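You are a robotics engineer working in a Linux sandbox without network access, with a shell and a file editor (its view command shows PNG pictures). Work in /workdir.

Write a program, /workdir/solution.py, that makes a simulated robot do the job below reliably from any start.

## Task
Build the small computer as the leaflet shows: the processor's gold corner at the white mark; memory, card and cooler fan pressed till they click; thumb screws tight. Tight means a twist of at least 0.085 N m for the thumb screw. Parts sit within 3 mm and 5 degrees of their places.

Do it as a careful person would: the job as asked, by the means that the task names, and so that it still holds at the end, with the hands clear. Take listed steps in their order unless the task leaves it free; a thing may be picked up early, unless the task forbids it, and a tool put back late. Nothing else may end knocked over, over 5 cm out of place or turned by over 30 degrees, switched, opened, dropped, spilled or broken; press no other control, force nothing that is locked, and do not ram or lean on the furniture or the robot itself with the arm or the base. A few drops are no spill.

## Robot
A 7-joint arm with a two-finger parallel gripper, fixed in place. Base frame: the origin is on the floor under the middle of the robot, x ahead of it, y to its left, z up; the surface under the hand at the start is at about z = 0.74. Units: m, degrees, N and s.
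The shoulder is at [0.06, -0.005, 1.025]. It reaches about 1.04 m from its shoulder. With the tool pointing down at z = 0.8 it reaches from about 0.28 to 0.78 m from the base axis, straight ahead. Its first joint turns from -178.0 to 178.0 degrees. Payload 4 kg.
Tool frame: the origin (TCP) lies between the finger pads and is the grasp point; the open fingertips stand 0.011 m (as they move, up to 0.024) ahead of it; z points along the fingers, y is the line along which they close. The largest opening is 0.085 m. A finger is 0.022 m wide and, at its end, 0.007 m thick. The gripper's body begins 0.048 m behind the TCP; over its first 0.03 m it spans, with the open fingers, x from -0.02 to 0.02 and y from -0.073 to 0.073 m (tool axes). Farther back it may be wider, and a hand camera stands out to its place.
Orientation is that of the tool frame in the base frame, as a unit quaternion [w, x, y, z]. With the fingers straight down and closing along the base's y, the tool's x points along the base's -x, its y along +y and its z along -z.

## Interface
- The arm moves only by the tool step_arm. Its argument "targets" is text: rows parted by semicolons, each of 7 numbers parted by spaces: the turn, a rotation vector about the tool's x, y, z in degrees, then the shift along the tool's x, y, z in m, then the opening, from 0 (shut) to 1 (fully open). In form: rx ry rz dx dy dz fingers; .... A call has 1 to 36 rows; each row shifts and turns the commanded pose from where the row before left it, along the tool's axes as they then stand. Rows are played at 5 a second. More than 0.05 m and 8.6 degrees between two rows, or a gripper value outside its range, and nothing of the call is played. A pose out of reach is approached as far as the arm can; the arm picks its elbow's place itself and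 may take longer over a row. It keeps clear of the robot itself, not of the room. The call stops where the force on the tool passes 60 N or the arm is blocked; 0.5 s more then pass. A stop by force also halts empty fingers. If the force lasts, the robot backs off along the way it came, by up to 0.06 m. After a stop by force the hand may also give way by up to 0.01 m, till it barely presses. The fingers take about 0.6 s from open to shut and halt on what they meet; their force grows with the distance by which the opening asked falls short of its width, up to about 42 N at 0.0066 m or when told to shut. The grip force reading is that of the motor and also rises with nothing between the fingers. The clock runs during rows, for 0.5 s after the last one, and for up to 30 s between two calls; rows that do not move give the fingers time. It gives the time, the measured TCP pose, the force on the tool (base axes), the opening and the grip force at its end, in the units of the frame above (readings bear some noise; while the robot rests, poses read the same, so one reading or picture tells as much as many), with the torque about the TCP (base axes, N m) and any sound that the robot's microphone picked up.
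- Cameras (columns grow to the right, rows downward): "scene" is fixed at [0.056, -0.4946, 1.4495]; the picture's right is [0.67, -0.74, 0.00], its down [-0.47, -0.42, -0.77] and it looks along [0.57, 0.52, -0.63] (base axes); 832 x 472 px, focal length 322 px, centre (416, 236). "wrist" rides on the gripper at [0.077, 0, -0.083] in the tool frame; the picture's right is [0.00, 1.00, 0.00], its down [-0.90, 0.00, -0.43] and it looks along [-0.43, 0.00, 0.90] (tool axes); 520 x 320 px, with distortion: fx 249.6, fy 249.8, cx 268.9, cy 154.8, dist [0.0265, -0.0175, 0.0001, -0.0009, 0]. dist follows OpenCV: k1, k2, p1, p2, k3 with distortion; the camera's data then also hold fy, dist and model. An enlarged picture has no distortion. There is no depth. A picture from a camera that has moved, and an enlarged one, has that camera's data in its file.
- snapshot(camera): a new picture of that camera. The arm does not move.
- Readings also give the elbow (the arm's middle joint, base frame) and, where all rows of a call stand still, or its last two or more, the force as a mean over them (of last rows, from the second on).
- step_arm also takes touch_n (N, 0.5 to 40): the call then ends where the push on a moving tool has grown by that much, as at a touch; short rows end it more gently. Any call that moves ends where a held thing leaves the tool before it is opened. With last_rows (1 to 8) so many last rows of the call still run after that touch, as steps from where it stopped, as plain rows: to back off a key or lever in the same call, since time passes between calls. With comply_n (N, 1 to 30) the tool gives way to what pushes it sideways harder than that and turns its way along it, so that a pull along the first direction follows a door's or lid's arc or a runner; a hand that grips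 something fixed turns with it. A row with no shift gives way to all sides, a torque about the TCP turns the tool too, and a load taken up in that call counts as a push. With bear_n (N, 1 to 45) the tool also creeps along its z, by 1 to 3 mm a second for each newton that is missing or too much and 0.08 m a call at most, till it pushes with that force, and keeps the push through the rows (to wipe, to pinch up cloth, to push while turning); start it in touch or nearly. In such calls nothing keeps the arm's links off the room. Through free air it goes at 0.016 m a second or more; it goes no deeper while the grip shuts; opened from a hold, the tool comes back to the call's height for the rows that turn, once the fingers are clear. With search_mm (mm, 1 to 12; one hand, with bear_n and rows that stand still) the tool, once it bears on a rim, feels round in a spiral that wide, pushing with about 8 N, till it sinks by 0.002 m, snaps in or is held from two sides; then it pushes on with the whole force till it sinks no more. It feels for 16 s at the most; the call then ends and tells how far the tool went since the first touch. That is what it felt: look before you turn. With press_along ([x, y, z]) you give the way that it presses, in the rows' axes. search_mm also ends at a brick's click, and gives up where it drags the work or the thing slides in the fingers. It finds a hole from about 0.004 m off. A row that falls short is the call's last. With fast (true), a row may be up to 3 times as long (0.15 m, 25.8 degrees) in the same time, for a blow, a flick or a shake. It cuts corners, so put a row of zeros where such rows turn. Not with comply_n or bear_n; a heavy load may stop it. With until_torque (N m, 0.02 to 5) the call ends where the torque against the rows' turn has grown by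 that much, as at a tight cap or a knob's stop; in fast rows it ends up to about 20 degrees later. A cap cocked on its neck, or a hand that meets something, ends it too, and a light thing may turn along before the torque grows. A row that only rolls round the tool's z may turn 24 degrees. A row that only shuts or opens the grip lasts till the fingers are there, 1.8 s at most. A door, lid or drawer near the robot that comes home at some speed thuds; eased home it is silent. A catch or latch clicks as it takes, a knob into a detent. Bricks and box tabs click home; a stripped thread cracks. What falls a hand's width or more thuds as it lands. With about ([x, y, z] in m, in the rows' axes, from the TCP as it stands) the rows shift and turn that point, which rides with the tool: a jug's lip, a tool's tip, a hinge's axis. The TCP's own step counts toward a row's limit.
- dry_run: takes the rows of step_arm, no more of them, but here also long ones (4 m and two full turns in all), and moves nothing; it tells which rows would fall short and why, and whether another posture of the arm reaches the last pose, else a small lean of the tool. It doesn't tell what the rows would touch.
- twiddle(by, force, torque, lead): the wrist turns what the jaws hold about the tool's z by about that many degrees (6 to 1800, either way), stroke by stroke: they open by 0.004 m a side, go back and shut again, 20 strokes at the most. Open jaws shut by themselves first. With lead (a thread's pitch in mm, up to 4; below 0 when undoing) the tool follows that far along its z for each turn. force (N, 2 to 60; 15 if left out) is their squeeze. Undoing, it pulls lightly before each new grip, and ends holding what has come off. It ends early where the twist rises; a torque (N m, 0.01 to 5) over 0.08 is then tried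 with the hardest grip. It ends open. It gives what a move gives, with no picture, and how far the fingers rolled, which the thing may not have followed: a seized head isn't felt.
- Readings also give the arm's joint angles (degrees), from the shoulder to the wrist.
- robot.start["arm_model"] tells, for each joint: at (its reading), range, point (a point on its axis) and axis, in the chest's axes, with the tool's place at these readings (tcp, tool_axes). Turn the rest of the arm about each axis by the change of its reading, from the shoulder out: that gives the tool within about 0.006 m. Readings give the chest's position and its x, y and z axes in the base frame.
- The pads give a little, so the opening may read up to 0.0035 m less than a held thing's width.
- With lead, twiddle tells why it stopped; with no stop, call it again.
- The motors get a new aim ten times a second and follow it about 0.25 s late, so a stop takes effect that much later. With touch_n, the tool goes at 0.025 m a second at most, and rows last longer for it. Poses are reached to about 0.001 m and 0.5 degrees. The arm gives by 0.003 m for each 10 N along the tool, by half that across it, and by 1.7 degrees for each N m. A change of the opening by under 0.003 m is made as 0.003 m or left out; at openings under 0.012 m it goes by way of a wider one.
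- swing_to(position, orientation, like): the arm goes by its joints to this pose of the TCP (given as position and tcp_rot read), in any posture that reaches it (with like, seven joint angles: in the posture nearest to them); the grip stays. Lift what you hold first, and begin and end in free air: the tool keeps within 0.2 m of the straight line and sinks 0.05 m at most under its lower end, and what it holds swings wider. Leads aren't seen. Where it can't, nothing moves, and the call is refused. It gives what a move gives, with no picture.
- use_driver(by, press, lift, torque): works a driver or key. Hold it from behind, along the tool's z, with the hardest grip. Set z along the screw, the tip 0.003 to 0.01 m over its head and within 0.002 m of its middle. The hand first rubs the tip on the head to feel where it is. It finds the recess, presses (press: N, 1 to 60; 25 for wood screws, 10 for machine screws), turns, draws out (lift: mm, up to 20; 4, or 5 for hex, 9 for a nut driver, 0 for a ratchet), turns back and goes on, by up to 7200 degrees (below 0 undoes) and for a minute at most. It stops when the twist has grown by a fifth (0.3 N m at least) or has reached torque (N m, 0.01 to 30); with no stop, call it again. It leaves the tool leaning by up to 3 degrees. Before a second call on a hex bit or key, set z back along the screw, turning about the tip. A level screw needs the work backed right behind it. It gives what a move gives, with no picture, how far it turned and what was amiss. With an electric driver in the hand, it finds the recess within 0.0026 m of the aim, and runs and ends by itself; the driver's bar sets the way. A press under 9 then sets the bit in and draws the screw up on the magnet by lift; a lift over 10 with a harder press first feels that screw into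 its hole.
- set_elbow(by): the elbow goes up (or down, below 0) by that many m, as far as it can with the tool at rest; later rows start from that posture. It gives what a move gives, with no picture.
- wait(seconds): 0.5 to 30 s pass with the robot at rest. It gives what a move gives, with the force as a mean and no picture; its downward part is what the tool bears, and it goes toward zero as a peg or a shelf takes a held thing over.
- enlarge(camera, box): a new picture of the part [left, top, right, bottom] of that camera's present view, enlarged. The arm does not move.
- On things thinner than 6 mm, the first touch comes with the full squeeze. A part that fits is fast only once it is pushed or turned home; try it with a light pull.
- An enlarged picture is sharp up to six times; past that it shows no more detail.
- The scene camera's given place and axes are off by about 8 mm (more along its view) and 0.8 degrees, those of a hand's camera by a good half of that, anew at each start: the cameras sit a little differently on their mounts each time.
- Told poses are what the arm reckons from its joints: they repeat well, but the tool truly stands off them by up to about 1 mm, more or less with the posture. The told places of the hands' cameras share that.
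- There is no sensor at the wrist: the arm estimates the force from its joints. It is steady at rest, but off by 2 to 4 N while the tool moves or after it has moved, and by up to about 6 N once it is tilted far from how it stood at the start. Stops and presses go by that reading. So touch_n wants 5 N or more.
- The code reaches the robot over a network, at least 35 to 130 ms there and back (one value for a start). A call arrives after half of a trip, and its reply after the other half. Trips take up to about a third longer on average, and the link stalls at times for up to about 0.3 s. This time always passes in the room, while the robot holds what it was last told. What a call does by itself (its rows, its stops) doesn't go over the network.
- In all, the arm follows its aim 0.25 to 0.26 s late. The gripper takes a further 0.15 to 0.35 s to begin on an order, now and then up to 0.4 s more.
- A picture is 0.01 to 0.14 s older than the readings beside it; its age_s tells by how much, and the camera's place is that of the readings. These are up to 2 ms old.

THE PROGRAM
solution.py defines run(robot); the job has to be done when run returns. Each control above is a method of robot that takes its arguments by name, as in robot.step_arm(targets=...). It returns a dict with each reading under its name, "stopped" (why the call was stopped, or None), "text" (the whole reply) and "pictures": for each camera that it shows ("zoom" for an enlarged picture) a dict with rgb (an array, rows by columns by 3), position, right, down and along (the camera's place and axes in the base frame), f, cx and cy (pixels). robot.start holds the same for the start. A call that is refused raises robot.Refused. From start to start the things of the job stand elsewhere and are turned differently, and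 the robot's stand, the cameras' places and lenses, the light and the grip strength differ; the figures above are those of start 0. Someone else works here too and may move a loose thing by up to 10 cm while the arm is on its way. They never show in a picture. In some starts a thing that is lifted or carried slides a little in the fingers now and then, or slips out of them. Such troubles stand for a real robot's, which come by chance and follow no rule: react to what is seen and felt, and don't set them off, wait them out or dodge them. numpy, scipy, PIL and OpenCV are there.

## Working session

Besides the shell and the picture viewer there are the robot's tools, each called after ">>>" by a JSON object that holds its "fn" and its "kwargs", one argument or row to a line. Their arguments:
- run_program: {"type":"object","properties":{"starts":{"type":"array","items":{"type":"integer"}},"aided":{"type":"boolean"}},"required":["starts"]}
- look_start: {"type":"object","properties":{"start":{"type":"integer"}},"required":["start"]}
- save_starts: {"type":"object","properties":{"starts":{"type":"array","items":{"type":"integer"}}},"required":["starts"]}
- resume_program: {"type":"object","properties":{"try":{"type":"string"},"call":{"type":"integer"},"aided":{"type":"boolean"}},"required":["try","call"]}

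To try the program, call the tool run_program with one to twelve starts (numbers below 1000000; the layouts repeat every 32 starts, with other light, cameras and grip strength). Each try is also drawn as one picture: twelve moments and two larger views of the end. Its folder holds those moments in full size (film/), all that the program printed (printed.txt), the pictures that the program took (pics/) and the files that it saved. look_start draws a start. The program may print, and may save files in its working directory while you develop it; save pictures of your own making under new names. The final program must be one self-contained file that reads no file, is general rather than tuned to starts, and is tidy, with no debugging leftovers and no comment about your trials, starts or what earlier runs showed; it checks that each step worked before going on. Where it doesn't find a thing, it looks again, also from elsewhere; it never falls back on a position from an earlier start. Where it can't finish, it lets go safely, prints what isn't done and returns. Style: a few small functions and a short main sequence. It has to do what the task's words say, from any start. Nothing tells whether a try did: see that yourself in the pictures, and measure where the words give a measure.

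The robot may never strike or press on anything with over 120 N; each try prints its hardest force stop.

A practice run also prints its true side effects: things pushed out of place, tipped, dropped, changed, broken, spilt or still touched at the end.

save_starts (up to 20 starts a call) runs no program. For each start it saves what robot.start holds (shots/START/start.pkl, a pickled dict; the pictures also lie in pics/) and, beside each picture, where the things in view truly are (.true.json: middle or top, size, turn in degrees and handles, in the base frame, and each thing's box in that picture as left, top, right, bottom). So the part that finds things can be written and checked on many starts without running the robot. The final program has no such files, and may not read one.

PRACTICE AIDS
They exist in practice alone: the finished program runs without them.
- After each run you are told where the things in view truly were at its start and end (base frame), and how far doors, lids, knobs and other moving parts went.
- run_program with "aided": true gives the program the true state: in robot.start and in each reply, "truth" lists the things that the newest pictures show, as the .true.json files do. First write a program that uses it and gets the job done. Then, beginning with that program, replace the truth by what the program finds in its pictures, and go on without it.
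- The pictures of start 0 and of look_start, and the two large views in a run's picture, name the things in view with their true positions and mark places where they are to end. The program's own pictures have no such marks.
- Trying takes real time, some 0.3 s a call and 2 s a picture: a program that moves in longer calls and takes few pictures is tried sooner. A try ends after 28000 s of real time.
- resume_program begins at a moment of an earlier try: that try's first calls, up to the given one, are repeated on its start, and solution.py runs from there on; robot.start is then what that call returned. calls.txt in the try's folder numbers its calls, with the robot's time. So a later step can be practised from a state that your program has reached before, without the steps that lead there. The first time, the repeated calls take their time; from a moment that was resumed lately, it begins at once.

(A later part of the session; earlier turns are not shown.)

>>> {"fn": "run_program", "kwargs": {
  "starts": [15]
}}

```text
start 15: the program ran to its end; ended at 321 s after 109 calls; force stops 0; side effects: none; picture: runs/011_start15/film.png
truly, at the start (base frame, m): small mainboard middle [0.177, 0.602, 0.768], turned -33.0 degrees; new processor middle [0.177, 0.384, 0.756], turned -19.0 degrees; small heatsink middle [0.033, 0.502, 0.757], turned 60.0 degrees; slim power unit middle [0.549, 0.271, 0.761], turned 132.0 degrees; twin drive cage middle [0.61, 0.207, 0.763], turned 150.0 degrees; small hard drive middle [0.685, 0.156, 0.78], turned -25.0 degrees; small hard drive middle [0.715, 0.142, 0.78], turned -25.0 degrees; white case fan middle [0.618, 0.066, 0.77], turned -108.0 degrees; thumb screw middle [0.205, 0.294, 0.763], turned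 -44.0 degrees; thumb screw middle [0.235, 0.265, 0.763], turned -44.0 degrees; thumb screw middle [0.265, 0.236, 0.763], turned -44.0 degrees; cooler fan middle [-0.016, 0.635, 0.747], turned -70.0 degrees; blue memory module middle [0.498, 0.104, 0.76], turned -52.0 degrees; blue memory module middle [0.523, 0.123, 0.76], turned -52.0 degrees; network card middle [0.344, 0.197, 0.769], turned -14.0 degrees; memory stand middle [0.511, 0.114, 0.746], turned -52.0 degrees
truly, at the end (base frame, m): small mainboard middle [0.356, 0.462, 0.77], turned -45.0 degrees; new processor middle [0.177, 0.384, 0.756], turned -19.0 degrees; small heatsink middle [0.033, 0.502, 0.757], turned 60.0 degrees; slim power unit middle [0.549, 0.271, 0.761], turned 132.0 degrees; twin drive cage middle [0.61, 0.207, 0.763], turned 150.0 degrees; small hard drive middle [0.685, 0.156, 0.78], turned -25.0 degrees; small hard drive middle [0.715, 0.142, 0.78], turned -25.0 degrees; white case fan middle [0.618, 0.066, 0.77], turned -108.0 degrees; thumb screw middle [0.235, 0.265, 0.763], turned -44.0 degrees; thumb screw middle [0.247, 0.462, 0.765], turned -37.0 degrees; cooler fan middle [-0.016, 0.635, 0.747], turned -70.0 degrees; blue memory module middle [0.498, 0.104, 0.76], turned -52.0 degrees; blue memory module middle [0.523, 0.123, 0.76], turned -52.0 degrees; network card middle [0.344, 0.197, 0.769], turned -14.0 degrees; processor rest middle [0.177, 0.384, 0.747], turned -19.0 degrees; board rest middle [0.177, 0.602, 0.747], turned -33.0 degrees
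```

```bash
cd /workdir && ls runs/011_start15 && cat runs/011_start15/log.txt | cut -c1-260 | head -120
```

```text
calls.txt
film
film.png
fits
log.txt
pics
printed.txt
solution.py
state00.pkl
state01.pkl
state02.pkl
truth.pkl
  c1 1s go<move<find_case 3  [ 462.    41.8 1100.3] F [0.7, 0.1, -0.7] M [-0.28, 0.13, 0.06] w 85.3 g 0.1 j3,7 [85.4, 137.0]  mean force: [0.48, -0.09, -0.15] | joints allow a turn about the tool's z of: [350.0, -50.0]
  c2 8s swing_to 1  [ 417.3  129.7 1095.1] F [0.9, 0.7, -0.7] M [0.04, 0.16, 0.24] w 85.3 g 0.1 j3,7 [-21.1, 15.3]  
  c3 9s grip<find_case<prepare 3  [ 417.   129.8 1095.1] F [0.9, 0.7, -0.7] M [0.04, 0.16, 0.24] w 85.3 g 0.2 j3,7 [-21.1, 15.3]  mean force: [0.82, 0.69, -0.72] | joints allow a turn about the tool's z of: [80.0, -250.0]
   fit#1 sight_pads d [ 1.84 -0.32  2.95  0.   -0.   -0.  ] m 0.6 cpu 0.1
   fit#2 sight_pads d [-0.15 -0.13  0.02  0.11 -0.38 -0.5 ] m 0.69 cpu 0.1
   fit#3 find_case d [-3.54  2.96 -2.86  0.27  0.34 -0.26] m 0.59 cpu 0.1
  c7 14s go<move<calibrate_camera 13  [351.9 363.3 934.6] F [0.3, 1.1, -0.3] M [-0.09, 0.12, 0.18] w 85.3 g 0.1 j3,7 [-37.8, -43.6]  mean force: [0.48, 1.05, -0.49] | joints allow a turn about the tool's z of: [200.0, -250.0]
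   fit#4 calibrate_camera d [ 2.16  1.3   2.82 -0.27 -0.37  0.14] m 0.65 cpu 0.2
   fit#5 sight_pads d [ 0.03  0.12  0.05  0.   -0.   -0.  ] m 0.63 cpu 0.1
   fit#6 sight_pads d [-0.03 -0.12 -0.05  0.09 -0.39 -0.5 ] m 0.69 cpu 0.1
  c11 19s go<move<calibrate_camera 19  [444.8 329.  934.3] F [-0.8, 0.4, -0.6] M [-0.16, -0.22, 0.1] w 85.3 g 0.1 j3,7 [-18.9, -85.5]  mean force: [-0.74, 0.38, -0.54] | joints allow a turn about the tool's z of: [160.0, -290.0]
   fit#7 calibrate_camera d [ 1.68  1.78  3.6  -0.16  0.01  0.15] m 0.77 cpu 0.1
   fit#8 sight_pads d [ 0.03  0.13  0.03  0.   -0.   -0.  ] m 0.58 cpu 0.1
   fit#9 sight_pads d [-0.02 -0.15 -0.12  0.09 -0.36 -0.51] m 0.67 cpu 0.1
  c15 23s go<move<calibrate_camera 17  [401.2 413.5 934.7] F [0.8, -0.3, 0.4] M [-0.07, -0.09, 0.16] w 85.3 g 0.1 j3,7 [-39.3, -24.7]  mean force: [0.74, -0.28, 0.38] | joints allow a turn about the tool's z of: [210.0, -220.0]
   fit#10 calibrate_camera d [ 2.01  1.4   2.78 -0.42 -0.38  0.1 ] m 0.71 cpu 0.2
   fit#11 sight_pads d [ 0.04  0.1   0.03  0.   -0.   -0.  ] m 0.64 cpu 0.1
   fit#12 sight_pads d [-0.09 -0.05 -0.02  0.1  -0.35 -0.52] m 0.72 cpu 0.1
  c19 28s go<move<calibrate_camera 17  [316.9 456.2 936.2] F [-0.1, -1.5, 0.1] M [0.14, -0.14, 0.28] w 85.3 g 0.1 j3,7 [-62.1, 28.6]  mean force: [-0.12, -1.62, 0.19] | joints allow a turn about the tool's z of: [280.0, -170.0]
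   fit#13 calibrate_camera d [ 3.84  2.15  3.54 -0.09 -0.55  0.13] m 0.76 cpu 0.1
   fit#14 sight_pads d [ 0.03  0.11  0.03  0.   -0.   -0.  ] m 0.64 cpu 0.1
   fit#15 sight_pads d [ 0.02 -0.19 -0.13  0.09 -0.41 -0.51] m 0.7 cpu 0.1
  c23 33s go<move<calibrate_camera 19  [351.9 364.3 934.7] F [0.2, 0.8, -0.4] M [-0.15, 0.06, 0.28] w 85.3 g 0.0 j3,7 [-35.4, -40.9]  mean force: [0.19, 0.95, -0.63] | joints allow a turn about the tool's z of: [200.0, -250.0]
   fit#16 calibrate_camera d [ 2.22  1.5   2.73 -0.5  -0.44  0.09] m 0.66 cpu 0.2
   fit#17 sight_pads d [ 0.04  0.13  0.04  0.   -0.   -0.  ] m 0.62 cpu 0.1
   fit#18 sight_pads d [-0.15 -0.06  0.01  0.09 -0.4  -0.5 ] m 0.68 cpu 0.1
   fit#19 calibrate_camera d [ 2.71  2.35  3.07 -0.25 -0.43 -0.33] m 0.66 cpu 0.2
  c28 36s go<move<survey 6  [ 351.8  364.7 1044.7] F [0.4, -1.2, -0.9] M [0.25, 0.03, 0.21] w 85.3 g 0.0 j3,7 [-48.8, -23.3]  mean force: [0.47, -1.0, -0.4] | joints allow a turn about the tool's z of: [160.0, -240.0]
  c29 38s go<move<survey 12  [  92.7  580.4 1044.1] F [1.0, -1.5, 0.2] M [0.18, 0.17, 0.41] w 85.3 g 0.1 j3,7 [-53.9, -27.2]  mean force: [0.97, -1.09, -0.18] | joints allow a turn about the tool's z of: [180.0, -220.0]
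  c31 41s go<move<survey 9  [ 195.8  383.4 1045.5] F [0.2, 0.0, -0.3] M [-0.05, 0.01, 0.35] w 85.3 g 0.1 j3,7 [-66.3, 7.7]  mean force: [0.3, 0.22, -0.09] | joints allow a turn about the tool's z of: [120.0, -170.0]
  c33 44s go<move<survey 10  [ 349.3  224.1 1045.2] F [-0.7, -0.2, -1.0] M [0.07, -0.04, 0.1] w 85.3 g 0.0 j3,7 [-39.9, 15.4]  mean force: [-0.39, -0.29, -0.89] | joints allow a turn about the tool's z of: [90.0, -170.0]
  c35 46s go<move<survey 9  [ 512.4   70.  1044.9] F [-0.4, -0.8, -0.2] M [0.13, 0.09, 0.12] w 85.3 g 0.0 j3,7 [-30.9, -5.4]  mean force: [0.01, -0.82, -0.28] | joints allow a turn about the tool's z of: [170.0, -240.0]
  c37 48s go<move<survey 8  [ 695.4   70.8 1044.8] F [0.1, -0.6, -1.9] M [0.11, 0.02, 0.24] w 85.3 g 0.1 j3,7 [-26.1, -13.1]  mean force: [0.22, -0.46, -0.92] | joints allow a turn about the tool's z of: [210.0, -210.0]
  c39 51s go<move<survey 8  [ 648.2  252.3 1044.3] F [0.2, -1.3, -0.7] M [0.23, 0.02, 0.42] w 85.3 g 0.0 j3,7 [-31.0, -15.1]  mean force: [0.03, -0.96, -0.68] | joints allow a turn about the tool's z of: [210.0, -210.0]
  c41 54s go<move<survey 12  [ 378.6  464.3 1046.3] F [1.0, -1.0, -0.2] M [0.3, 0.21, 0.27] w 85.3 g 0.1 j3,7 [-42.1, -19.4]  mean force: [0.65, -0.43, -0.26] | joints allow a turn about the tool's z of: [180.0, -220.0]
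   fit#20 survey d [ 40.44 -18.4    0.    -0.     0.   -16.59] m 0.19 cpu 0.3
   fit#21 survey d [ 4.2   0.1   0.   -0.   -0.    8.59] m 0.82 cpu 0.2
   fit#22 survey d [-31.59 -31.11  -0.     0.     0.   -18.16] m 0.16 cpu 0.2
   fit#23 survey d [-65.88   0.17   0.    -0.    -0.     8.62] m 0.81 cpu 0.2
   fit#24 survey d [ 10.84 -78.48  -0.     0.     0.   -20.18] m 0.17 cpu 0.3
   fit#25 survey d [-16.26  15.65   0.    -0.     0.     8.77] m 0.32 cpu 0.2
   fit#26 survey d [-0.89  1.36  0.    0.    0.    0.37] m 0.69 cpu 0.4
   fit#27 survey d [ 1.    0.95  0.   -0.   -0.    0.48] m 0.91 cpu 0.1
   fit#28 survey d [ 0.23  0.49 -0.    0.   -0.   -0.49] m 0.84 cpu 0.1
   fit#29 survey d [-1.29 -0.15  0.    0.   -0.    0.59] m 0.86 cpu 0.1
   fit#30 survey d [ 0.98 -0.08  0.   -0.   -0.   -2.6 ] m 0.8 cpu 0.0
   fit#31 survey d [ 0.79  0.04  0.   -0.   -0.   -1.83] m 0.62 cpu 0.1
   fit#32 survey d [-1.4  -0.32  0.   -0.    0.   -1.14] m 0.76 cpu 0.1
   fit#33 survey d [-0.92 -0.08 -0.    0.   -0.   -1.37] m 0.66 cpu 0.1
   fit#34 survey d [ 3.69 -1.51  0.   -0.    0.    1.72] m 0.09 cpu 0.0
   fit#35 survey d [-0.33 -1.94  0.   -0.    0.   -2.22] m 0.79 cpu 0.1
   fit#36 survey d [-1.48  0.05 -0.    0.    0.   -3.08] m 0.42 cpu 0.0
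mount [ 0.7   3.44 -2.02  0.3  -0.01  0.45] case [397.71 408.11 748.2    0.     0.   -45.05] leaflet [-65.8  310.1   -8.    -0.    -0.     8.59]
  lot mainboard [176.9  602.6  -33.18]
  lot power unit [550.02 271.97 132.44]
  lot memory [511.13 114.69 -52.21]
  lot thumb screw [235.71 265.86 -44.46]
  lot cooler fan [-16.07 635.65 109.86]
  lot processor [177.49 385.12 -18.75]
  lot cage [602.2  193.65 149.69]
  lot drive [700.68 150.06 -24.99]
  lot card [ 395.52   68.93 -133.32]
  lot heatsink [  33.84  503.3  -120.4 ]
  lot case fan [335.33 206.97  75.63]
== step 0 mainboard after call 42 cpu 11
  c43 63s go<move<travel 10  [ 195.9  530.3 1045.3] F [2.2, -1.5, -0.4] M [0.25, 0.2, 0.42] w 85.3 g 0.1 j3,7 [-47.1, -20.8]  mean force: [1.38, -0.71, -0.05] | joints allow a turn about the tool's z of: [180.0, -230.0]
   fit#37 inspect d [-0.01 -0.18  0.    0.    0.   -0.06] m 0.78 cpu 0.2
   fit#38 inspect d [-6.01 -6.31  0.    0.    0.    4.53] m 0.27 cpu 0.2
   colour_error 0.0855
   colour_error 0.2102
   plan [-38.    -8.    28.57  -0.    -0.    -0.    90.  ] (24, 36, 0) cpu 0.0
  c45 68s go<move<travel 14  [140.7 616.2 829. ] F [-0.5, -0.9, 0.4] M [-0.05, -0.07, 0.11] w 56.4 g 0.1 j3,7 [-32.2, -42.4]  mean force: [-0.28, -0.67, -0.01] | joints allow a turn about the tool's z of: [170.0, -230.0]
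  c46 69s pick<install<install 2  [140.7 616.2 829.3] F [-0.4, -0.8, 0.4] M [-0.06, -0.05, 0.1] w 56.4 g 0.1 j3,7 [-32.2, -42.4]  mean force: [-0.4, -0.88, 0.42] | joints allow a turn about the tool's z of: [170.0, -230.0]
   fit#39 pick d [-0.03 -0.12  0.74  0.1  -0.01  0.  ] m 0.64 cpu 0.3
  c48 71s go<move<align 4  [141.  616.1 809.5] F [-1.2, -0.8, 0.6] M [-0.04, -0.27, 0.3] w 36.4 g 0.0 j3,7 [-31.6, -42.7]  mean force: [-0.98, -0.98, 0.49] | joints allow a turn about the tool's z of: [170.0, -230.0]
  c49 72s go<move<align 3  [140.3 616.9 810.9] F [-0.2, -1.3, -0.2] M [0.11, -0.17, 0.23] w 36.4 g 0.1 j3,7 [-31.5, -42.7]  mean force: [-0.38, -1.29, -0.14] | joints allow a turn about the tool's z of: [170.0, -230.0]
  c50 73s go<move<align 3  [140.7 616.4 810.3] F [-0.3, -0.9, -0.8] M [0.01, -0.16, 0.2] w 36.4 g 0.2 j3,7 [-31.3, -42.9]  mean force: [-0.14, -1.09, -0.29] | joints allow a turn about the tool's z of: [170.0, -230.0]
  c51 75s go<pick<install 7 {'touch_n': 8} [140.6 616.1 786.8] F [-0.5, 0.2, 0.3] M [-0.22, -0.12, 0.28] w 36.4 g 0.0 j3,7 [-32.3, -43.9]  mean force: [0.02, 0.12, 0.43] | joints allow a turn about the tool's z of: [170.0, -230.0]
  c52 76s go<move<align 3  [140.7 616.4 784.7] F [-0.9, -0.4, 0.8] M [-0.16, -0.27, 0.35] w 36.4 g 0.0 j3,7 [-32.0, -44.1]  mean force: [-0.8, -0.32, 0.78] | joints allow a turn about the tool's z of: [170.0, -230.0]
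  c53 77s go<move<align 3  [140.7 616.3 785. ] F [-0.9, -1.0, 0.1] M [-0.11, -0.27, 0.31] w 36.4 g 0.2 j3,7 [-32.0, -44.4]  mean force: [-0.84, -0.9, -0.02] | joints allow a turn about the tool's z of: [180.0, -230.0]
  c54 78s go<move<align 3  [140.  617.2 784.9] F [-1.0, -1.8, -0.1] M [0.02, -0.33, 0.33] w 36.4 g 0.0 j3,7 [-32.2, -44.0]  mean force: [-1.05, -1.64, -0.1] | joints allow a turn about the tool's z of: [170.0, -230.0]
  c55 80s go<move<align 3  [140.7 616.7 786.2] F [-0.6, -1.3, 0.9] M [-0.05, -0.18, 0.27] w 36.4 g 0.1 j3,7 [-32.0, -44.0]  mean force: [-0.58, -1.33, 0.95] | joints allow a turn about the tool's z of: [180.0, -230.0]
  c56 81s go<move<align 3  [140.1 616.3 784.5] F [-0.6, 0.2, 0.3] M [-0.19, -0.16, 0.28] w 36.4 g 0.0 j3,7 [-31.9, -44.5]  mean force: [-0.66, 0.34, 0.3] | joints allow a turn about the tool's z of: [180.0, -230.0]
  c57 83s grip<pick<install 3  [140.6 615.8 784.4] F [-0.8, -1.7, 2.1] M [-0.04, -0.8, 0.14] w 24.1 g 42.0 j3,7 [-31.9, -44.4]  mean force: [-0.48, -0.33, 0.67] | joints allow a turn about the tool's z of: [180.0, -230.0]
  c58 85s shift<pick<install 8  [139.7 616.  809.4] F [-0.3, -0.7, -3.4] M [-0.1, 0.07, 0.06] w 24.1 g 42.3 j3,7 [-32.5, -43.6]  joints allow a turn about the tool's z of: [170.0, -230.0]
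  c59 88s go<move<travel 15  [324.  484.3 820.2] F [0.1, -0.2, -3.0] M [-0.14, 0.06, 0.17] w 24.1 g 41.6 j3,7 [-30.6, -36.9]  mean force: [0.13, -0.36, -3.29] | joints allow a turn about the tool's z of: [200.0, -240.0]
  c60 89s place<install<install 2  [324.1 484.4 820.3] F [0.2, -0.2, -3.1] M [-0.13, 0.05, 0.18] w 24.1 g 41.7 j3,7 [-30.6, -36.9]  mean force: [0.12, -0.26, -3.06] | joints allow a turn about the tool's z of: [200.0, -240.0]
   fit#40 measure_held d [-0.12 -0.24 -0.19 -0.01 -0.12  0.04] m 0.62 cpu 0.2
   fit#41 measure_case d [ 1.24 -0.3  -0.47 -0.   -0.   -0.33] m 0.66 cpu 0.1
  c63 91s go<move<align 5  [325.  483.3 794.8] F [0.2, -1.2, -2.8] M [0.12, -0.06, 0.11] w 24.1 g 42.0 j3,7 [-31.5, -39.2]  mean force: [0.14, -1.2, -2.73] | joints allow a turn about the tool's z of: [200.0, -240.0]
  c64 93s go<move<align 3  [324.7 483.3 795. ] F [1.5, -1.7, -2.5] M [0.2, 0.16, 0.1] w 24.1 g 41.7 j3,7 [-31.5, -39.5]  mean force: [1.34, -1.82, -2.36] | joints allow a turn about the tool's z of: [200.0, -240.0]
  c65 94s go<move<align 3  [324.5 483.3 795.1] F [0.2, -1.6, -3.2] M [0.15, 0.0, 0.19] w 24.1 g 41.4 j3,7 [-31.5, -39.1]  mean force: [0.21, -1.59, -3.14] | joints allow a turn about the tool's z of: [200.0, -240.0]
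  c66 95s go<move<align 3  [324.5 483.3 795.2] F [-0.6, -1.5, -3.6] M [0.16, -0.02, 0.1] w 24.1 g 41.9 j3,7 [-31.5, -39.3]  mean force: [-0.42, -1.63, -3.47] | joints allow a turn about the tool's z of: [200.0, -240.0]
  c67 96s go<move<align 3  [325.3 483.1 795.2] F [-1.7, -1.5, -3.7] M [0.11, -0.17, 0.17] w 24.1 g 41.6 j3,7 [-31.5, -39.2]  mean force: [-1.64, -1.57, -3.45] | joints allow a turn about the tool's z of: [200.0, -240.0]
  c68 99s shift<place<install 12 {'touch_n': 7} [324.2 483.2 786.8] F [-0.5, 1.2, -2.4] M [-0.33, 0.06, 0.18] w 24.1 g 41.7 j3,7 [-31.1, -39.2] STOP stopped in row 12: the force on the tool changed by as much as was asked; the commanded pose now lies on the ro
depth [-0.34 -0.43  1.68 -0.19 -0.03  0.31]
  c69 100s grip<place<install 3  [324.2 483.2 786.8] F [-0.2, 0.4, -0.2] M [-0.26, -0.09, 0.22] w 28.6 g 0.0 j3,7 [-31.1, -39.1]  mean force: [-0.31, 0.63, -0.71] | joints allow a turn about the tool's z of: [200.0, -240.0]
  c70 102s shift<place<install 7  [324.1 483.8 812. ] F [0.0, 0.0, -1.7] M [-0.12, -0.13, 0.15] w 28.6 g 0.1 j3,7 [-32.0, -38.2]  joints allow a turn about the tool's z of: [200.0, -240.0]
  c71 104s go<move<place 6  [324.1 482.8 856.2] F [-0.6, 0.7, -0.8] M [-0.23, -0.23, 0.21] w 85.3 g 0.0 j3,7 [-33.3, -36.4]  mean force: [-0.65, 0.48, -0.44] | joints allow a turn about the tool's z of: [200.0, -240.0]
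   fit#42 measure_case d [-1.45  0.31  0.84  0.    0.    0.21] m 0.72 cpu 0.1
   fit#43 place d [ 0.72 -0.09  0.28  0.19  0.02  0.17] m 0.6 cpu 0.3
result [ 0.72 -0.09  0.28  0.19  0.02  0.17] 0.6
== step 1 thumb screw after call 73 cpu 13
  c74 108s go<move<travel 14  [ 238.4  274.5 1046. ] F [-0.4, 0.9, -0.9] M [-0.18, -0.05, 0.12] w 85.3 g 0.1 j3,7 [-44.0, 11.8]  mean force: [-0.41, 0.59, -0.64] | joints allow a turn about the tool's z of: [110.0, -170.0]
   fit#44 inspect d [-0.2   0.04 -0.    0.    0.    0.01] m 0.84 cpu 0.2
   colour_error 0.0113
   plan [-0.    0.   45.96 -0.   -0.   -0.   90.  ] (14, 26, 30) cpu 0.1
  c76 112s go<move<travel 12  [265.2 234.7 839.2] F [0.3, -1.1, 1.1] M [0.14, 0.02, 0.33] w 46.2 g 0.0 j3,7 [-35.2, -30.3]  mean force: [0.48, -0.71, 0.54] | joints allow a turn about the tool's z of: [250.0, -260.0]
  c77 113s pick<install<install 2  [265.3 234.8 839.4] F [0.3, -1.1, 1.1] M [0.14, 0.01, 0.33] w 46.2 g 0.2 j3,7 [-35.2, -30.3]  mean force: [0.29, -1.11, 1.12] | joints allow a turn about the tool's z of: [250.0, -260.0]
   fit#45 pick d [ 0.11 -0.74 -0.36  0.12  0.04  2.11] m 0.73 cpu 0.1
  c79 115s go<move<align 4  [264.8 236.  818.4] F [-0.3, -0.6, 0.4] M [-0.01, -0.03, 0.27] w 26.5 g 0.0 j3,7 [-32.3, -32.1]  mean force: [-0.16, -0.64, 0.24] | joints allow a turn about the tool's z of: [250.0, -250.0]
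  c80 116s go<move<align 3  [265.6 235.5 819.1] F [0.6, 0.1, -1.0] M [-0.05, 0.11, 0.23] w 26.5 g 0.0 j3,7 [-32.2, -32.2]  mean force: [0.56, 0.07, -0.97] | joints allow a turn about the tool's z of: [250.0, -250.0]
  c81 117s go<move<align 3  [265.  236.1 818.9] F [0.3, 0.0, -0.3] M [-0.05, 0.03, 0.2] w 26.5 g 0.1 j3,7 [-32.6, -31.7]  mean force: [0.21, 0.08, -0.39] | joints allow a turn about the tool's z of: [250.0, -250.0]
  c82 118s go<move<align 3  [265.  236.2 819. ] F [-0.1, -0.1, 0.1] M [0.03, -0.06, 0.15] w 26.5 g 0.0 j3,7 [-32.2, -32.4]  mean force: [-0.02, -0.02, 0.17] | joints allow a turn about the tool's z of: [250.0, -250.0]
  c83 120s go<move<align 3  [265.4 235.5 819.2] F [0.1, 0.2, 0.4] M [-0.05, -0.04, 0.14] w 26.5 g 0.1 j3,7 [-32.2, -32.2]  mean force: [0.09, 0.14, 0.45] | joints allow a turn about the tool's z of: [250.0, -250.0]
  c84 122s go<pick<install 7 {'touch_n': 8} [265.2 236.1 795. ] F [-1.5, -0.7, 0.5] M [-0.06, -0.4, 0.35] w 26.5 g 0.1 j3,7 [-27.7, -35.5]  mean force: [-1.25, -0.72, 0.28] | joints allow a turn about the tool's z of: [250.0, -250.0]
  c85 123s go<move<align 3  [264.8 236.  793.8] F [-0.7, 0.3, 1.8] M [-0.19, -0.29, 0.27] w 26.5 g 0.1 j3,7 [-27.8, -35.4]  mean force: [-0.89, 0.23, 1.64] | joints allow a turn about the tool's z of: [250.0, -250.0]
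  c86 124s go<move<align 3  [264.9 236.1 793.9] F [-0.7, -0.3, 1.4] M [-0.13, -0.28, 0.23] w 26.5 g 0.1 j3,7 [-27.3, -36.1]  mean force: [-0.69, -0.29, 1.37] | joints allow a turn about the tool's z of: [250.0, -250.0]
  c87 125s go<move<align 3  [265.5 235.2 793.9] F [-0.6, -0.1, 1.5] M [-0.21, -0.23, 0.22] w 26.5 g 0.0 j3,7 [-27.3, -35.9]  mean force: [-0.54, -0.17, 1.46] | joints allow a turn about the tool's z of: [250.0, -250.0]
  c88 126s go<move<align 3  [264.8 235.8 793.9] F [-0.5, -0.7, 1.4] M [-0.1, -0.26, 0.23] w 26.5 g 0.1 j3,7 [-27.4, -35.7]  mean force: [-0.49, -0.61, 1.4] | joints allow a turn about the tool's z of: [250.0, -250.0]
```

```bash
cd /workdir && wc -l src/*.py dev/wrap.py && cat src/a_base.py src/b_models.py
```

```text
  100 src/a_base.py
  140 src/b_models.py
  170 src/c_vision.py
  115 src/d_detect.py
  122 src/e_motion.py
  128 src/f_bench.py
  162 src/g_steps.py
   73 dev/wrap.py
 1010 total
"""Builds the small computer in the order of its leaflet.

Every part is described by a few coloured prisms. Parts are found, and measured
on the table, in the hand and in their places, by fitting those prisms to
pictures of the hand camera. Lengths are in mm, angles in degrees, and a pose
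is a 4 x 4 matrix.
"""
from collections import namedtuple
from itertools import product

import cv2
import numpy as np
from scipy.optimize import least_squares
from scipy.spatial.transform import Rotation

TABLE_Z = 740.0
SHOULDER = np.array([60.0, 0.0, 1025.0])


# ---------------------------------------------------------------- geometry

def frame(x=0.0, y=0.0, z=0.0, rx=0.0, ry=0.0, rz=0.0):
    """The pose with this shift and this rotation vector."""
    pose = np.eye(4)
    pose[:3, :3] = Rotation.from_rotvec([rx, ry, rz], degrees=True).as_matrix()
    pose[:3, 3] = x, y, z
    return pose


def offsets(pose):
    """The six numbers from which frame() makes this pose."""
    return np.r_[pose[:3, 3], Rotation.from_matrix(pose[:3, :3]).as_rotvec(degrees=True)]


inv = np.linalg.inv
norm = np.linalg.norm


def moved(pose, points):
    return np.asarray(points) @ pose[:3, :3].T + pose[:3, 3]


def wrapped(angle):
    return (angle + 180.0) % 360.0 - 180.0


def yaw_of(pose):
    return np.degrees(np.arctan2(pose[1, 0], pose[0, 0]))


def bearing(point):
    return np.degrees(np.arctan2(point[1] - SHOULDER[1], point[0] - SHOULDER[0]))


Solid = namedtuple("Solid", "normals limits starts ends colour")


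def prism(corners, z0, z1, colour):
    """An upright solid on a convex, counter-clockwise outline."""
    corners = np.array(corners, float)
    sides = np.roll(corners, -1, 0) - corners
    out = np.c_[sides[:, 1], -sides[:, 0]] / norm(sides, axis=1)[:, None]
    low, high = (np.c_[corners, np.full(len(corners), z)] for z in (z0, z1))
    return Solid(normals=np.r_[np.c_[out, np.zeros(len(out))], [[0, 0, 1], [0, 0, -1]]],
                 limits=np.r_[(out * corners).sum(1), z1, -z0],
                 starts=np.r_[high, low, low],
                 ends=np.r_[np.roll(high, -1, 0), np.roll(low, -1, 0), high],
                 colour=np.array(colour, float))


def box(x0, x1, y0, y1, z0, z1, colour):
    (x0, x1), (y0, y1) = sorted((x0, x1)), sorted((y0, y1))
    return prism([(x0, y0), (x1, y0), (x1, y1), (x0, y1)], z0, z1, colour)


def disc(x, y, radius, z0, z1, colour, sides=20):
    turn = np.arange(sides) * 2 * np.pi / sides
    return prism(np.c_[x + radius * np.cos(turn), y + radius * np.sin(turn)], z0, z1, colour)


def placed(solids, pose):
    """The solids, carried to the pose."""
    return [Solid(normals, solid.limits + normals @ pose[:3, 3], moved(pose, solid.starts), moved(pose, solid.ends),
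                  solid.colour) for solid in solids for normals in [solid.normals @ pose[:3, :3].T]]


def corners(solids):
    return np.concatenate([solid.starts for solid in solids])


def edge_points(solids, spacing=4.0):
    starts, ends = corners(solids), np.concatenate([solid.ends for solid in solids])
    return np.concatenate([np.linspace(a, b, 2 + int(min(norm(b - a) / spacing, 100))) for a, b in zip(starts, ends)])


def distance(points, solids):
    """Roughly how far the nearest of the points lies outside the solids."""
    return min(((points @ solid.normals.T - solid.limits).max(1).min(initial=np.inf) for solid in solids), default=np.inf)


# ---------------------------------------------------------------- the parts

TABLE = np.array([160.0, 165.0, 155.0])
GREEN, MINT, TEAL, BLUE = (40, 95, 50), (80, 165, 110), (115, 145, 145), (50, 80, 180)
RED, PINK, YELLOW, GOLD, BRASS = (205, 60, 50), (185, 90, 80), (255, 210, 50), (235, 185, 90), (205, 155, 55)
BLACK, DARK, GREY, STEEL = (50, 45, 42), (90, 86, 88), (165, 165, 168), (180, 168, 155)
CREAM, WHITE, GLARE = (235, 220, 195), (245, 238, 228), (400, 390, 370)
PURPLE, SHADED = (140, 80, 140), (200, 190, 180)
BOTH = (-1, 1)
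SIDEWAYS = frame(rx=90) @ frame(ry=90)


def guides(x, y, a, b, along_a, along_b, height, colour):
    """Four angles, 3 thick, round the corners of a rectangle with half sides a and b."""
    return [solid for i in BOTH for j in BOTH for solid in (
        box(x + i * a, x + i * (a + 3), y + j * (b + 3), y + j * (b - along_b), 0, height, colour),
        box(x + i * a, x + i * (a - along_a), y + j * b, y + j * (b + 3), 0, height, colour))]


SCREW_HOLES = ((-145, -67.5), (9, 53.5), (53, -40))
CASE_PINS = ((10, -68.5), (-145, 86.5))
CASE = [
    box(-158, 158, -99, 99, -2.7, 0, GREY), box(-158, 158, 96, 99, 0, 62, GREY), box(-158, 158, -99, -96, 0, 16, GREY),
    *(box(side * 155, side * 158, -99, 99, 0, 16, GREY) for side in BOTH),
    *(disc(x, y, 5, 0, 8, BRASS, 6) for x, y in SCREW_HOLES + CASE_PINS),
    *(disc(x, y, 2.1, 0, 8.02, BLACK, 6) for x, y in SCREW_HOLES),
    *(disc(x, y, 2, 0, 12.6, BRASS, 10) for x, y in CASE_PINS),
    disc(-68, 9.5, 6, 0, 8, BLACK), *(box(33, 73, y, y + 8, 0, 8, GREY) for y in (-6, 74)),
    *guides(53, 38, 21.6, 54.6, 11, 11, 15.5, GREY), *guides(121, 22, 28.6, 70.6, 12, 12, 10.5, GREY),
    *guides(53, -80, 30.6, 8.1, 8, 8.1, 24, BLACK)]

BOARD = [
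    box(-85, 85, -85, 85, -1.6, 0, GREEN), prism([(-17.1, -13.1), (-0.8, -13.1), (-17.1, 3.3)], 0, 0.02, WHITE),
    *(disc(x, y, radius, 0, z, colour) for x, y in ((-77, 77), (77, 44), (-77, -77), (78, -78))
      for radius, z, colour in ((5.1, 0.02, GOLD), (2.5, 0.04, DARK))),
    *(box(x0, x1, 65, 84, 0, z, colour) for x0, x1, z, colour in (
        (-49, -33, 26, STEEL), (-30, -14, 16, STEEL), (-10, 22, 13, BLUE), (26, 42, 26, STEEL), (47, 60, 22, PINK))),
    *(disc(x, y, 3.2, 0, 7.5, WHITE, 12) for x, y in (
        *((-14 + 9 * k, 55) for k in range(6)), (-44, 46), (-44, 29), (-44, 20), (62, -12), (62, -21))),
    *(box(-50.05 + 3.73 * k, -48.35 + 3.73 * k, -20, 4, 0, 20, BLACK) for k in range(7)),
    box(-9, 37, -5, 41, 0, 2.9, BLACK), box(-2.9, 30.9, 1.1, 34.9, 0, 3, BRASS), box(8.8, 19.2, 10.8, 25.2, 0, 3.1, BLACK),
    *(disc(x, 18, 2, 0, 18.4, STEEL, 10) for x in (-20, 48)), box(72.2, 81.8, -25.6, 17.6, 0, 11, CREAM),
    *(box(-60.9, 72.9, y + side * 0.95, y + side * 3.7, 0, 7, BLUE) for y in (-38, -60) for side in BOTH),
    *(box(x, x + 4, y - 3.7, y + 3.7, 0, 12.8, CREAM) for y in (-38, -60) for x in (-64.6, 72.6)),
    *(box(-68 + side, -68 + side * 3.7, 13, 59, 0, 7.4, CREAM) for side in BOTH),
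    *(box(-71.7, -64.3, y, y + 3, 0, 8.8, CREAM) for y in (10, 59))]

SCREW = [disc(0, 0, 7, 18.3, 30, RED), disc(0, 0, 4.45, 8, 18.3, RED), disc(0, 0, 1.9, 0, 8, STEEL, 10)]
PROCESSOR = [box(-18.8, 18.8, -18.8, 18.8, 0, 1.1, GREEN), box(-16.8, 16.8, -9.1, 9.1, 0, 1.6, CREAM),
             box(-14.9, 14.9, -15.4, 15.4, 0, 4.07, CREAM),
             prism([(-14.1, -14.5), (-2.9, -14.5), (-14.1, -3.25)], 0, 4.09, YELLOW)]
HEATSINK = [box(-27, 27, -27, 27, 0, 4, DARK), box(-40.7, 40.7, -6.9, 6.9, 0, 2.8, STEEL),
            *(box(-27, 27, 6.5 * k - 1.05, 6.5 * k + 1.05, 0, 28, CREAM) for k in range(-4, 5)),
            *(disc(side * 34, 0, 2.8, 0, 2.82, DARK) for side in BOTH),
            *(disc(side * 20, side * 20, 1.9, 20, 31.6, CREAM, 10) for side in BOTH)]
COOLER = [box(-25, 25, -25, 25, 0, 15, BLACK), disc(0, 0, 9.2, 0, 15.2, MINT)]
CARD = [box(-0.75, 0.75, -44, 44, 8, 48, GREEN), box(0, 0.77, -26, 18, 35.7, 43.8, WHITE), box(-0.7, 0.7, -22, 22, 0, 8, GOLD),
        box(0, 13, 24, 44, 12, 27, STEEL), box(0, 5, -38, -16, 12, 29.8, BLACK), box(0, 2.9, 2, 16, 14, 23.8, BLACK)]
MEMORY = [box(-66.6, 66.6, -0.68, 0.68, 0, 30, GREEN), box(-62.1, 62.1, -2.5, 2.5, 9, 31, BLUE),
          box(-56, -10, -2.52, 0, 13, 27.3, WHITE)]
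POWER = [box(-27.9, 27.9, -69.9, 69.9, 0, 42, GREY), box(-22, 22, -62.2, -30.1, 0, 42.02, YELLOW),
         box(-22, 22, -24.2, 16.1, 0, 42.02, WHITE), *(box(-20, 20, 26.1 + 6 * k, 29.1 + 6 * k, 0, 42.02, BLACK) for k in range(7))]
CAGE = [box(-20.9, 20.9, -53.9, 53.9, 0, 3, BLACK), box(-9, 9, -87, -53, 0, 2, TEAL), disc(0, -78, 2.8, 0, 2.02, GREY),
        *(box(side * x0, side * x1, -54, 54, 0, 46, TEAL) for side in BOTH for x0, x1 in ((3.9, 6.5), (17.8, 21))),
        *(box(-21, 21, side * 50.5, side * 54, 0, 46, TEAL) for side in BOTH),
        *(box(side * 20.9, side * 21.02, 12 * k - 42, 12 * k - 37, 14, 36, BLACK) for side in BOTH for k in range(7))]
DRIVE = [box(-4.75, 4.75, -49.8, 49.8, 0, 70, BLACK), box(0, 4.77, -48.2, 48.2, 2, 69.3, GREY),
         box(0, 4.79, -35, 35, 8, 50, WHITE), box(0, 4.79, -35, 35, 50, 63.5, PURPLE)]
FAN = [box(-30, 30, -7.5, 7.5, 0, 60, WHITE), *placed([
    disc(0, 30, 28, -7.52, 7.52, SHADED), disc(0, 30, 12, -7.54, 7.54, WHITE), disc(0, 30, 11, 0, 7.56, GREY)], frame(rx=90))]
LEAFLET = placed([box(-210, 210, 0, 3, 0, 297, GLARE)], frame(y=-96, z=2, rx=-27))
LEAFLET_SPACE = placed([prism([(-100, 0), (97, 0), (42, 270)], -212, 212, WHITE)], SIDEWAYS)
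TABLE_TOP = [box(-2000, 2000, -2000, 2000, 0, TABLE_Z, TABLE)]

# A grip closes across the heading, on the given width, with the fingertips at one of the depths below its point.
Grip = namedtuple("Grip", "point width depths headings slide pitch")
Kind = namedtuple("Kind", "solids grips symmetry seats stand side", defaults=(1, [frame()], [], None))
KINDS = {
    "mainboard": Kind(BOARD, [Grip((-38, -8, 20), 24, (16, 11), (0, 90, 180, 270), 0, 30)], seats=[frame(z=15.6)]),
    "power unit": Kind(POWER, [Grip((0, 0, 42), 56, (24, 17), (90, 270), 40, 45)]),
    "memory": Kind(MEMORY, [Grip((0, 0, 31), 5, (14, 11), (0, 180), 30, 35)], 1,
                   [frame(y=y, z=5) for y in (-16, 16)], [box(-55, 55, -30, 30, 0, 13, DARK)], 90),
    "thumb screw": Kind(SCREW, [Grip((0, 0, 30), 14, (9,), range(0, 360, 30), 0, 0)], 12,
                        [frame(x=x, z=8) for x in (-42, 0, 42)], [box(-60, 60, -18, 18, 0, 16, DARK)]),
    "cooler fan": Kind(COOLER, [Grip((0, 0, 15), 50, (11,), (0, 90, 180, 270), 0, 30)], 4),
    "processor": Kind(PROCESSOR, [Grip((0, 0, 4.07), 30.8, (2.4,), (0, 180), 0, 0)], 1,
                      [frame(z=14)], [box(-25, 25, -25, 25, 0, 3.2, DARK)]),
    "cage": Kind(CAGE, [Grip((0, 0, 46), 42, (22, 15), (90, 270), 40, 45)]),
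    "drive": Kind(DRIVE, [Grip((0, 0, 70), 9.5, (18, 13, 9), (90, 270), 40, 45)], 1,
                  [frame(x=x, z=5) for x in (-17, 17)], [box(-31, 31, -40, 40, 0, 23, DARK)], 0),
    "card": Kind(CARD, [Grip((0, 0, 48), 1.5, (15,), (90, 270), 10, 30)], 1,
                 [frame(z=5)], [box(-14, 14, -25, 35, 0, 12, DARK)]),
    "heatsink": Kind(HEATSINK, [Grip((0, 0, 28), 54, (16,), (0, 180), 0, 30)], 2),
    "case fan": Kind(FAN, [Grip((0, 0, 60), 15, (20,), (0, 180), 20, 45), Grip((0, 0, 60), 60, (20,), (90, 270), 0, 45)],
                     side=90)}

# A part goes to its place on its host; it meets guides at the entry height above that place.
Step = namedtuple("Step", "kind host place entry fastening", defaults=(None,))
STEPS = [
    Step("mainboard", "case", frame(-68, 9.5, 9.6), 8),
    Step("thumb screw", "case", frame(*SCREW_HOLES[0], 1.6), 9, "screw"),
    Step("thumb screw", "case", frame(*SCREW_HOLES[1], 1.6), 9, "screw"),
    Step("processor", "mainboard", frame(14, 18, 3), 4),
    Step("heatsink", "mainboard", frame(14, 18, 7.1), 15),
    Step("cooler fan", "heatsink", frame(0, 0, 28), 6.5, "click"),
    Step("card", "mainboard", frame(-68, 36, 1), 8, "click"),
    Step("memory", "mainboard", frame(6, -38, 1), 12, "click"),
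    Step("memory", "mainboard", frame(6, -60, 1), 12, "click"),
    Step("power unit", "case", frame(121, 22, 0), 13),
    Step("cage", "case", frame(53, 38, 8), 10),
    Step("thumb screw", "case", frame(*SCREW_HOLES[2], 2), 9, "screw"),
    Step("case fan", "case", frame(53, -80, 0), 26),
    Step("drive", "cage", frame(-12, 0, 3), 44),
    Step("drive", "cage", frame(12, 0, 3), 44)]


def fingertip(width):
    """How far ahead of the TCP the fingers end at this opening."""
    return 11 + np.sqrt(57.15 ** 2 - (width / 2 - 5) ** 2) - 43.15


def pads(width):
    half = [(11, -37.5), (11, -3.6), (10.5, -1.8), (9.2, -0.5), (7.4, 0)]
    shape = half + [(-x, z) for x, z in half[::-1]]
    pad = placed([prism(shape, 0, 1.5, BLACK), prism(shape, 1.5, 6.6, DARK)], frame(0, -width / 2, fingertip(width), rx=90))
    return pad + placed(pad, frame(rz=180))


def hand(width):
    """The fingers, the gripper and its cameras in the tool's frame."""
    y, z = width / 2, fingertip(width)
    backing = [(y + 5, z - 53), (y + 32, z - 53), (y + 30, z - 45), (y + 13, z - 10), (y + 11, z - 5), (y + 5, z - 5)]
    links = [(5, -95), (64, -95), (max(y + 32.5, 64.5), -60), (y + 32, z - 47), (y + 15, z - 38), (y + 1, z - 38)]
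    finger = placed([prism(backing, -8, 8, BLACK), prism(links, -19, 19, BLACK)], SIDEWAYS)
    return [*pads(width), *finger, *placed(finger, frame(rz=180)), disc(0, 0, 46, -330, -78, BLACK, 12)]


CAMERAS = [box(40, 103, -17, 17, -118, -75, BLACK), box(0, 82, -48, 48, -178, -135, WHITE)]
```

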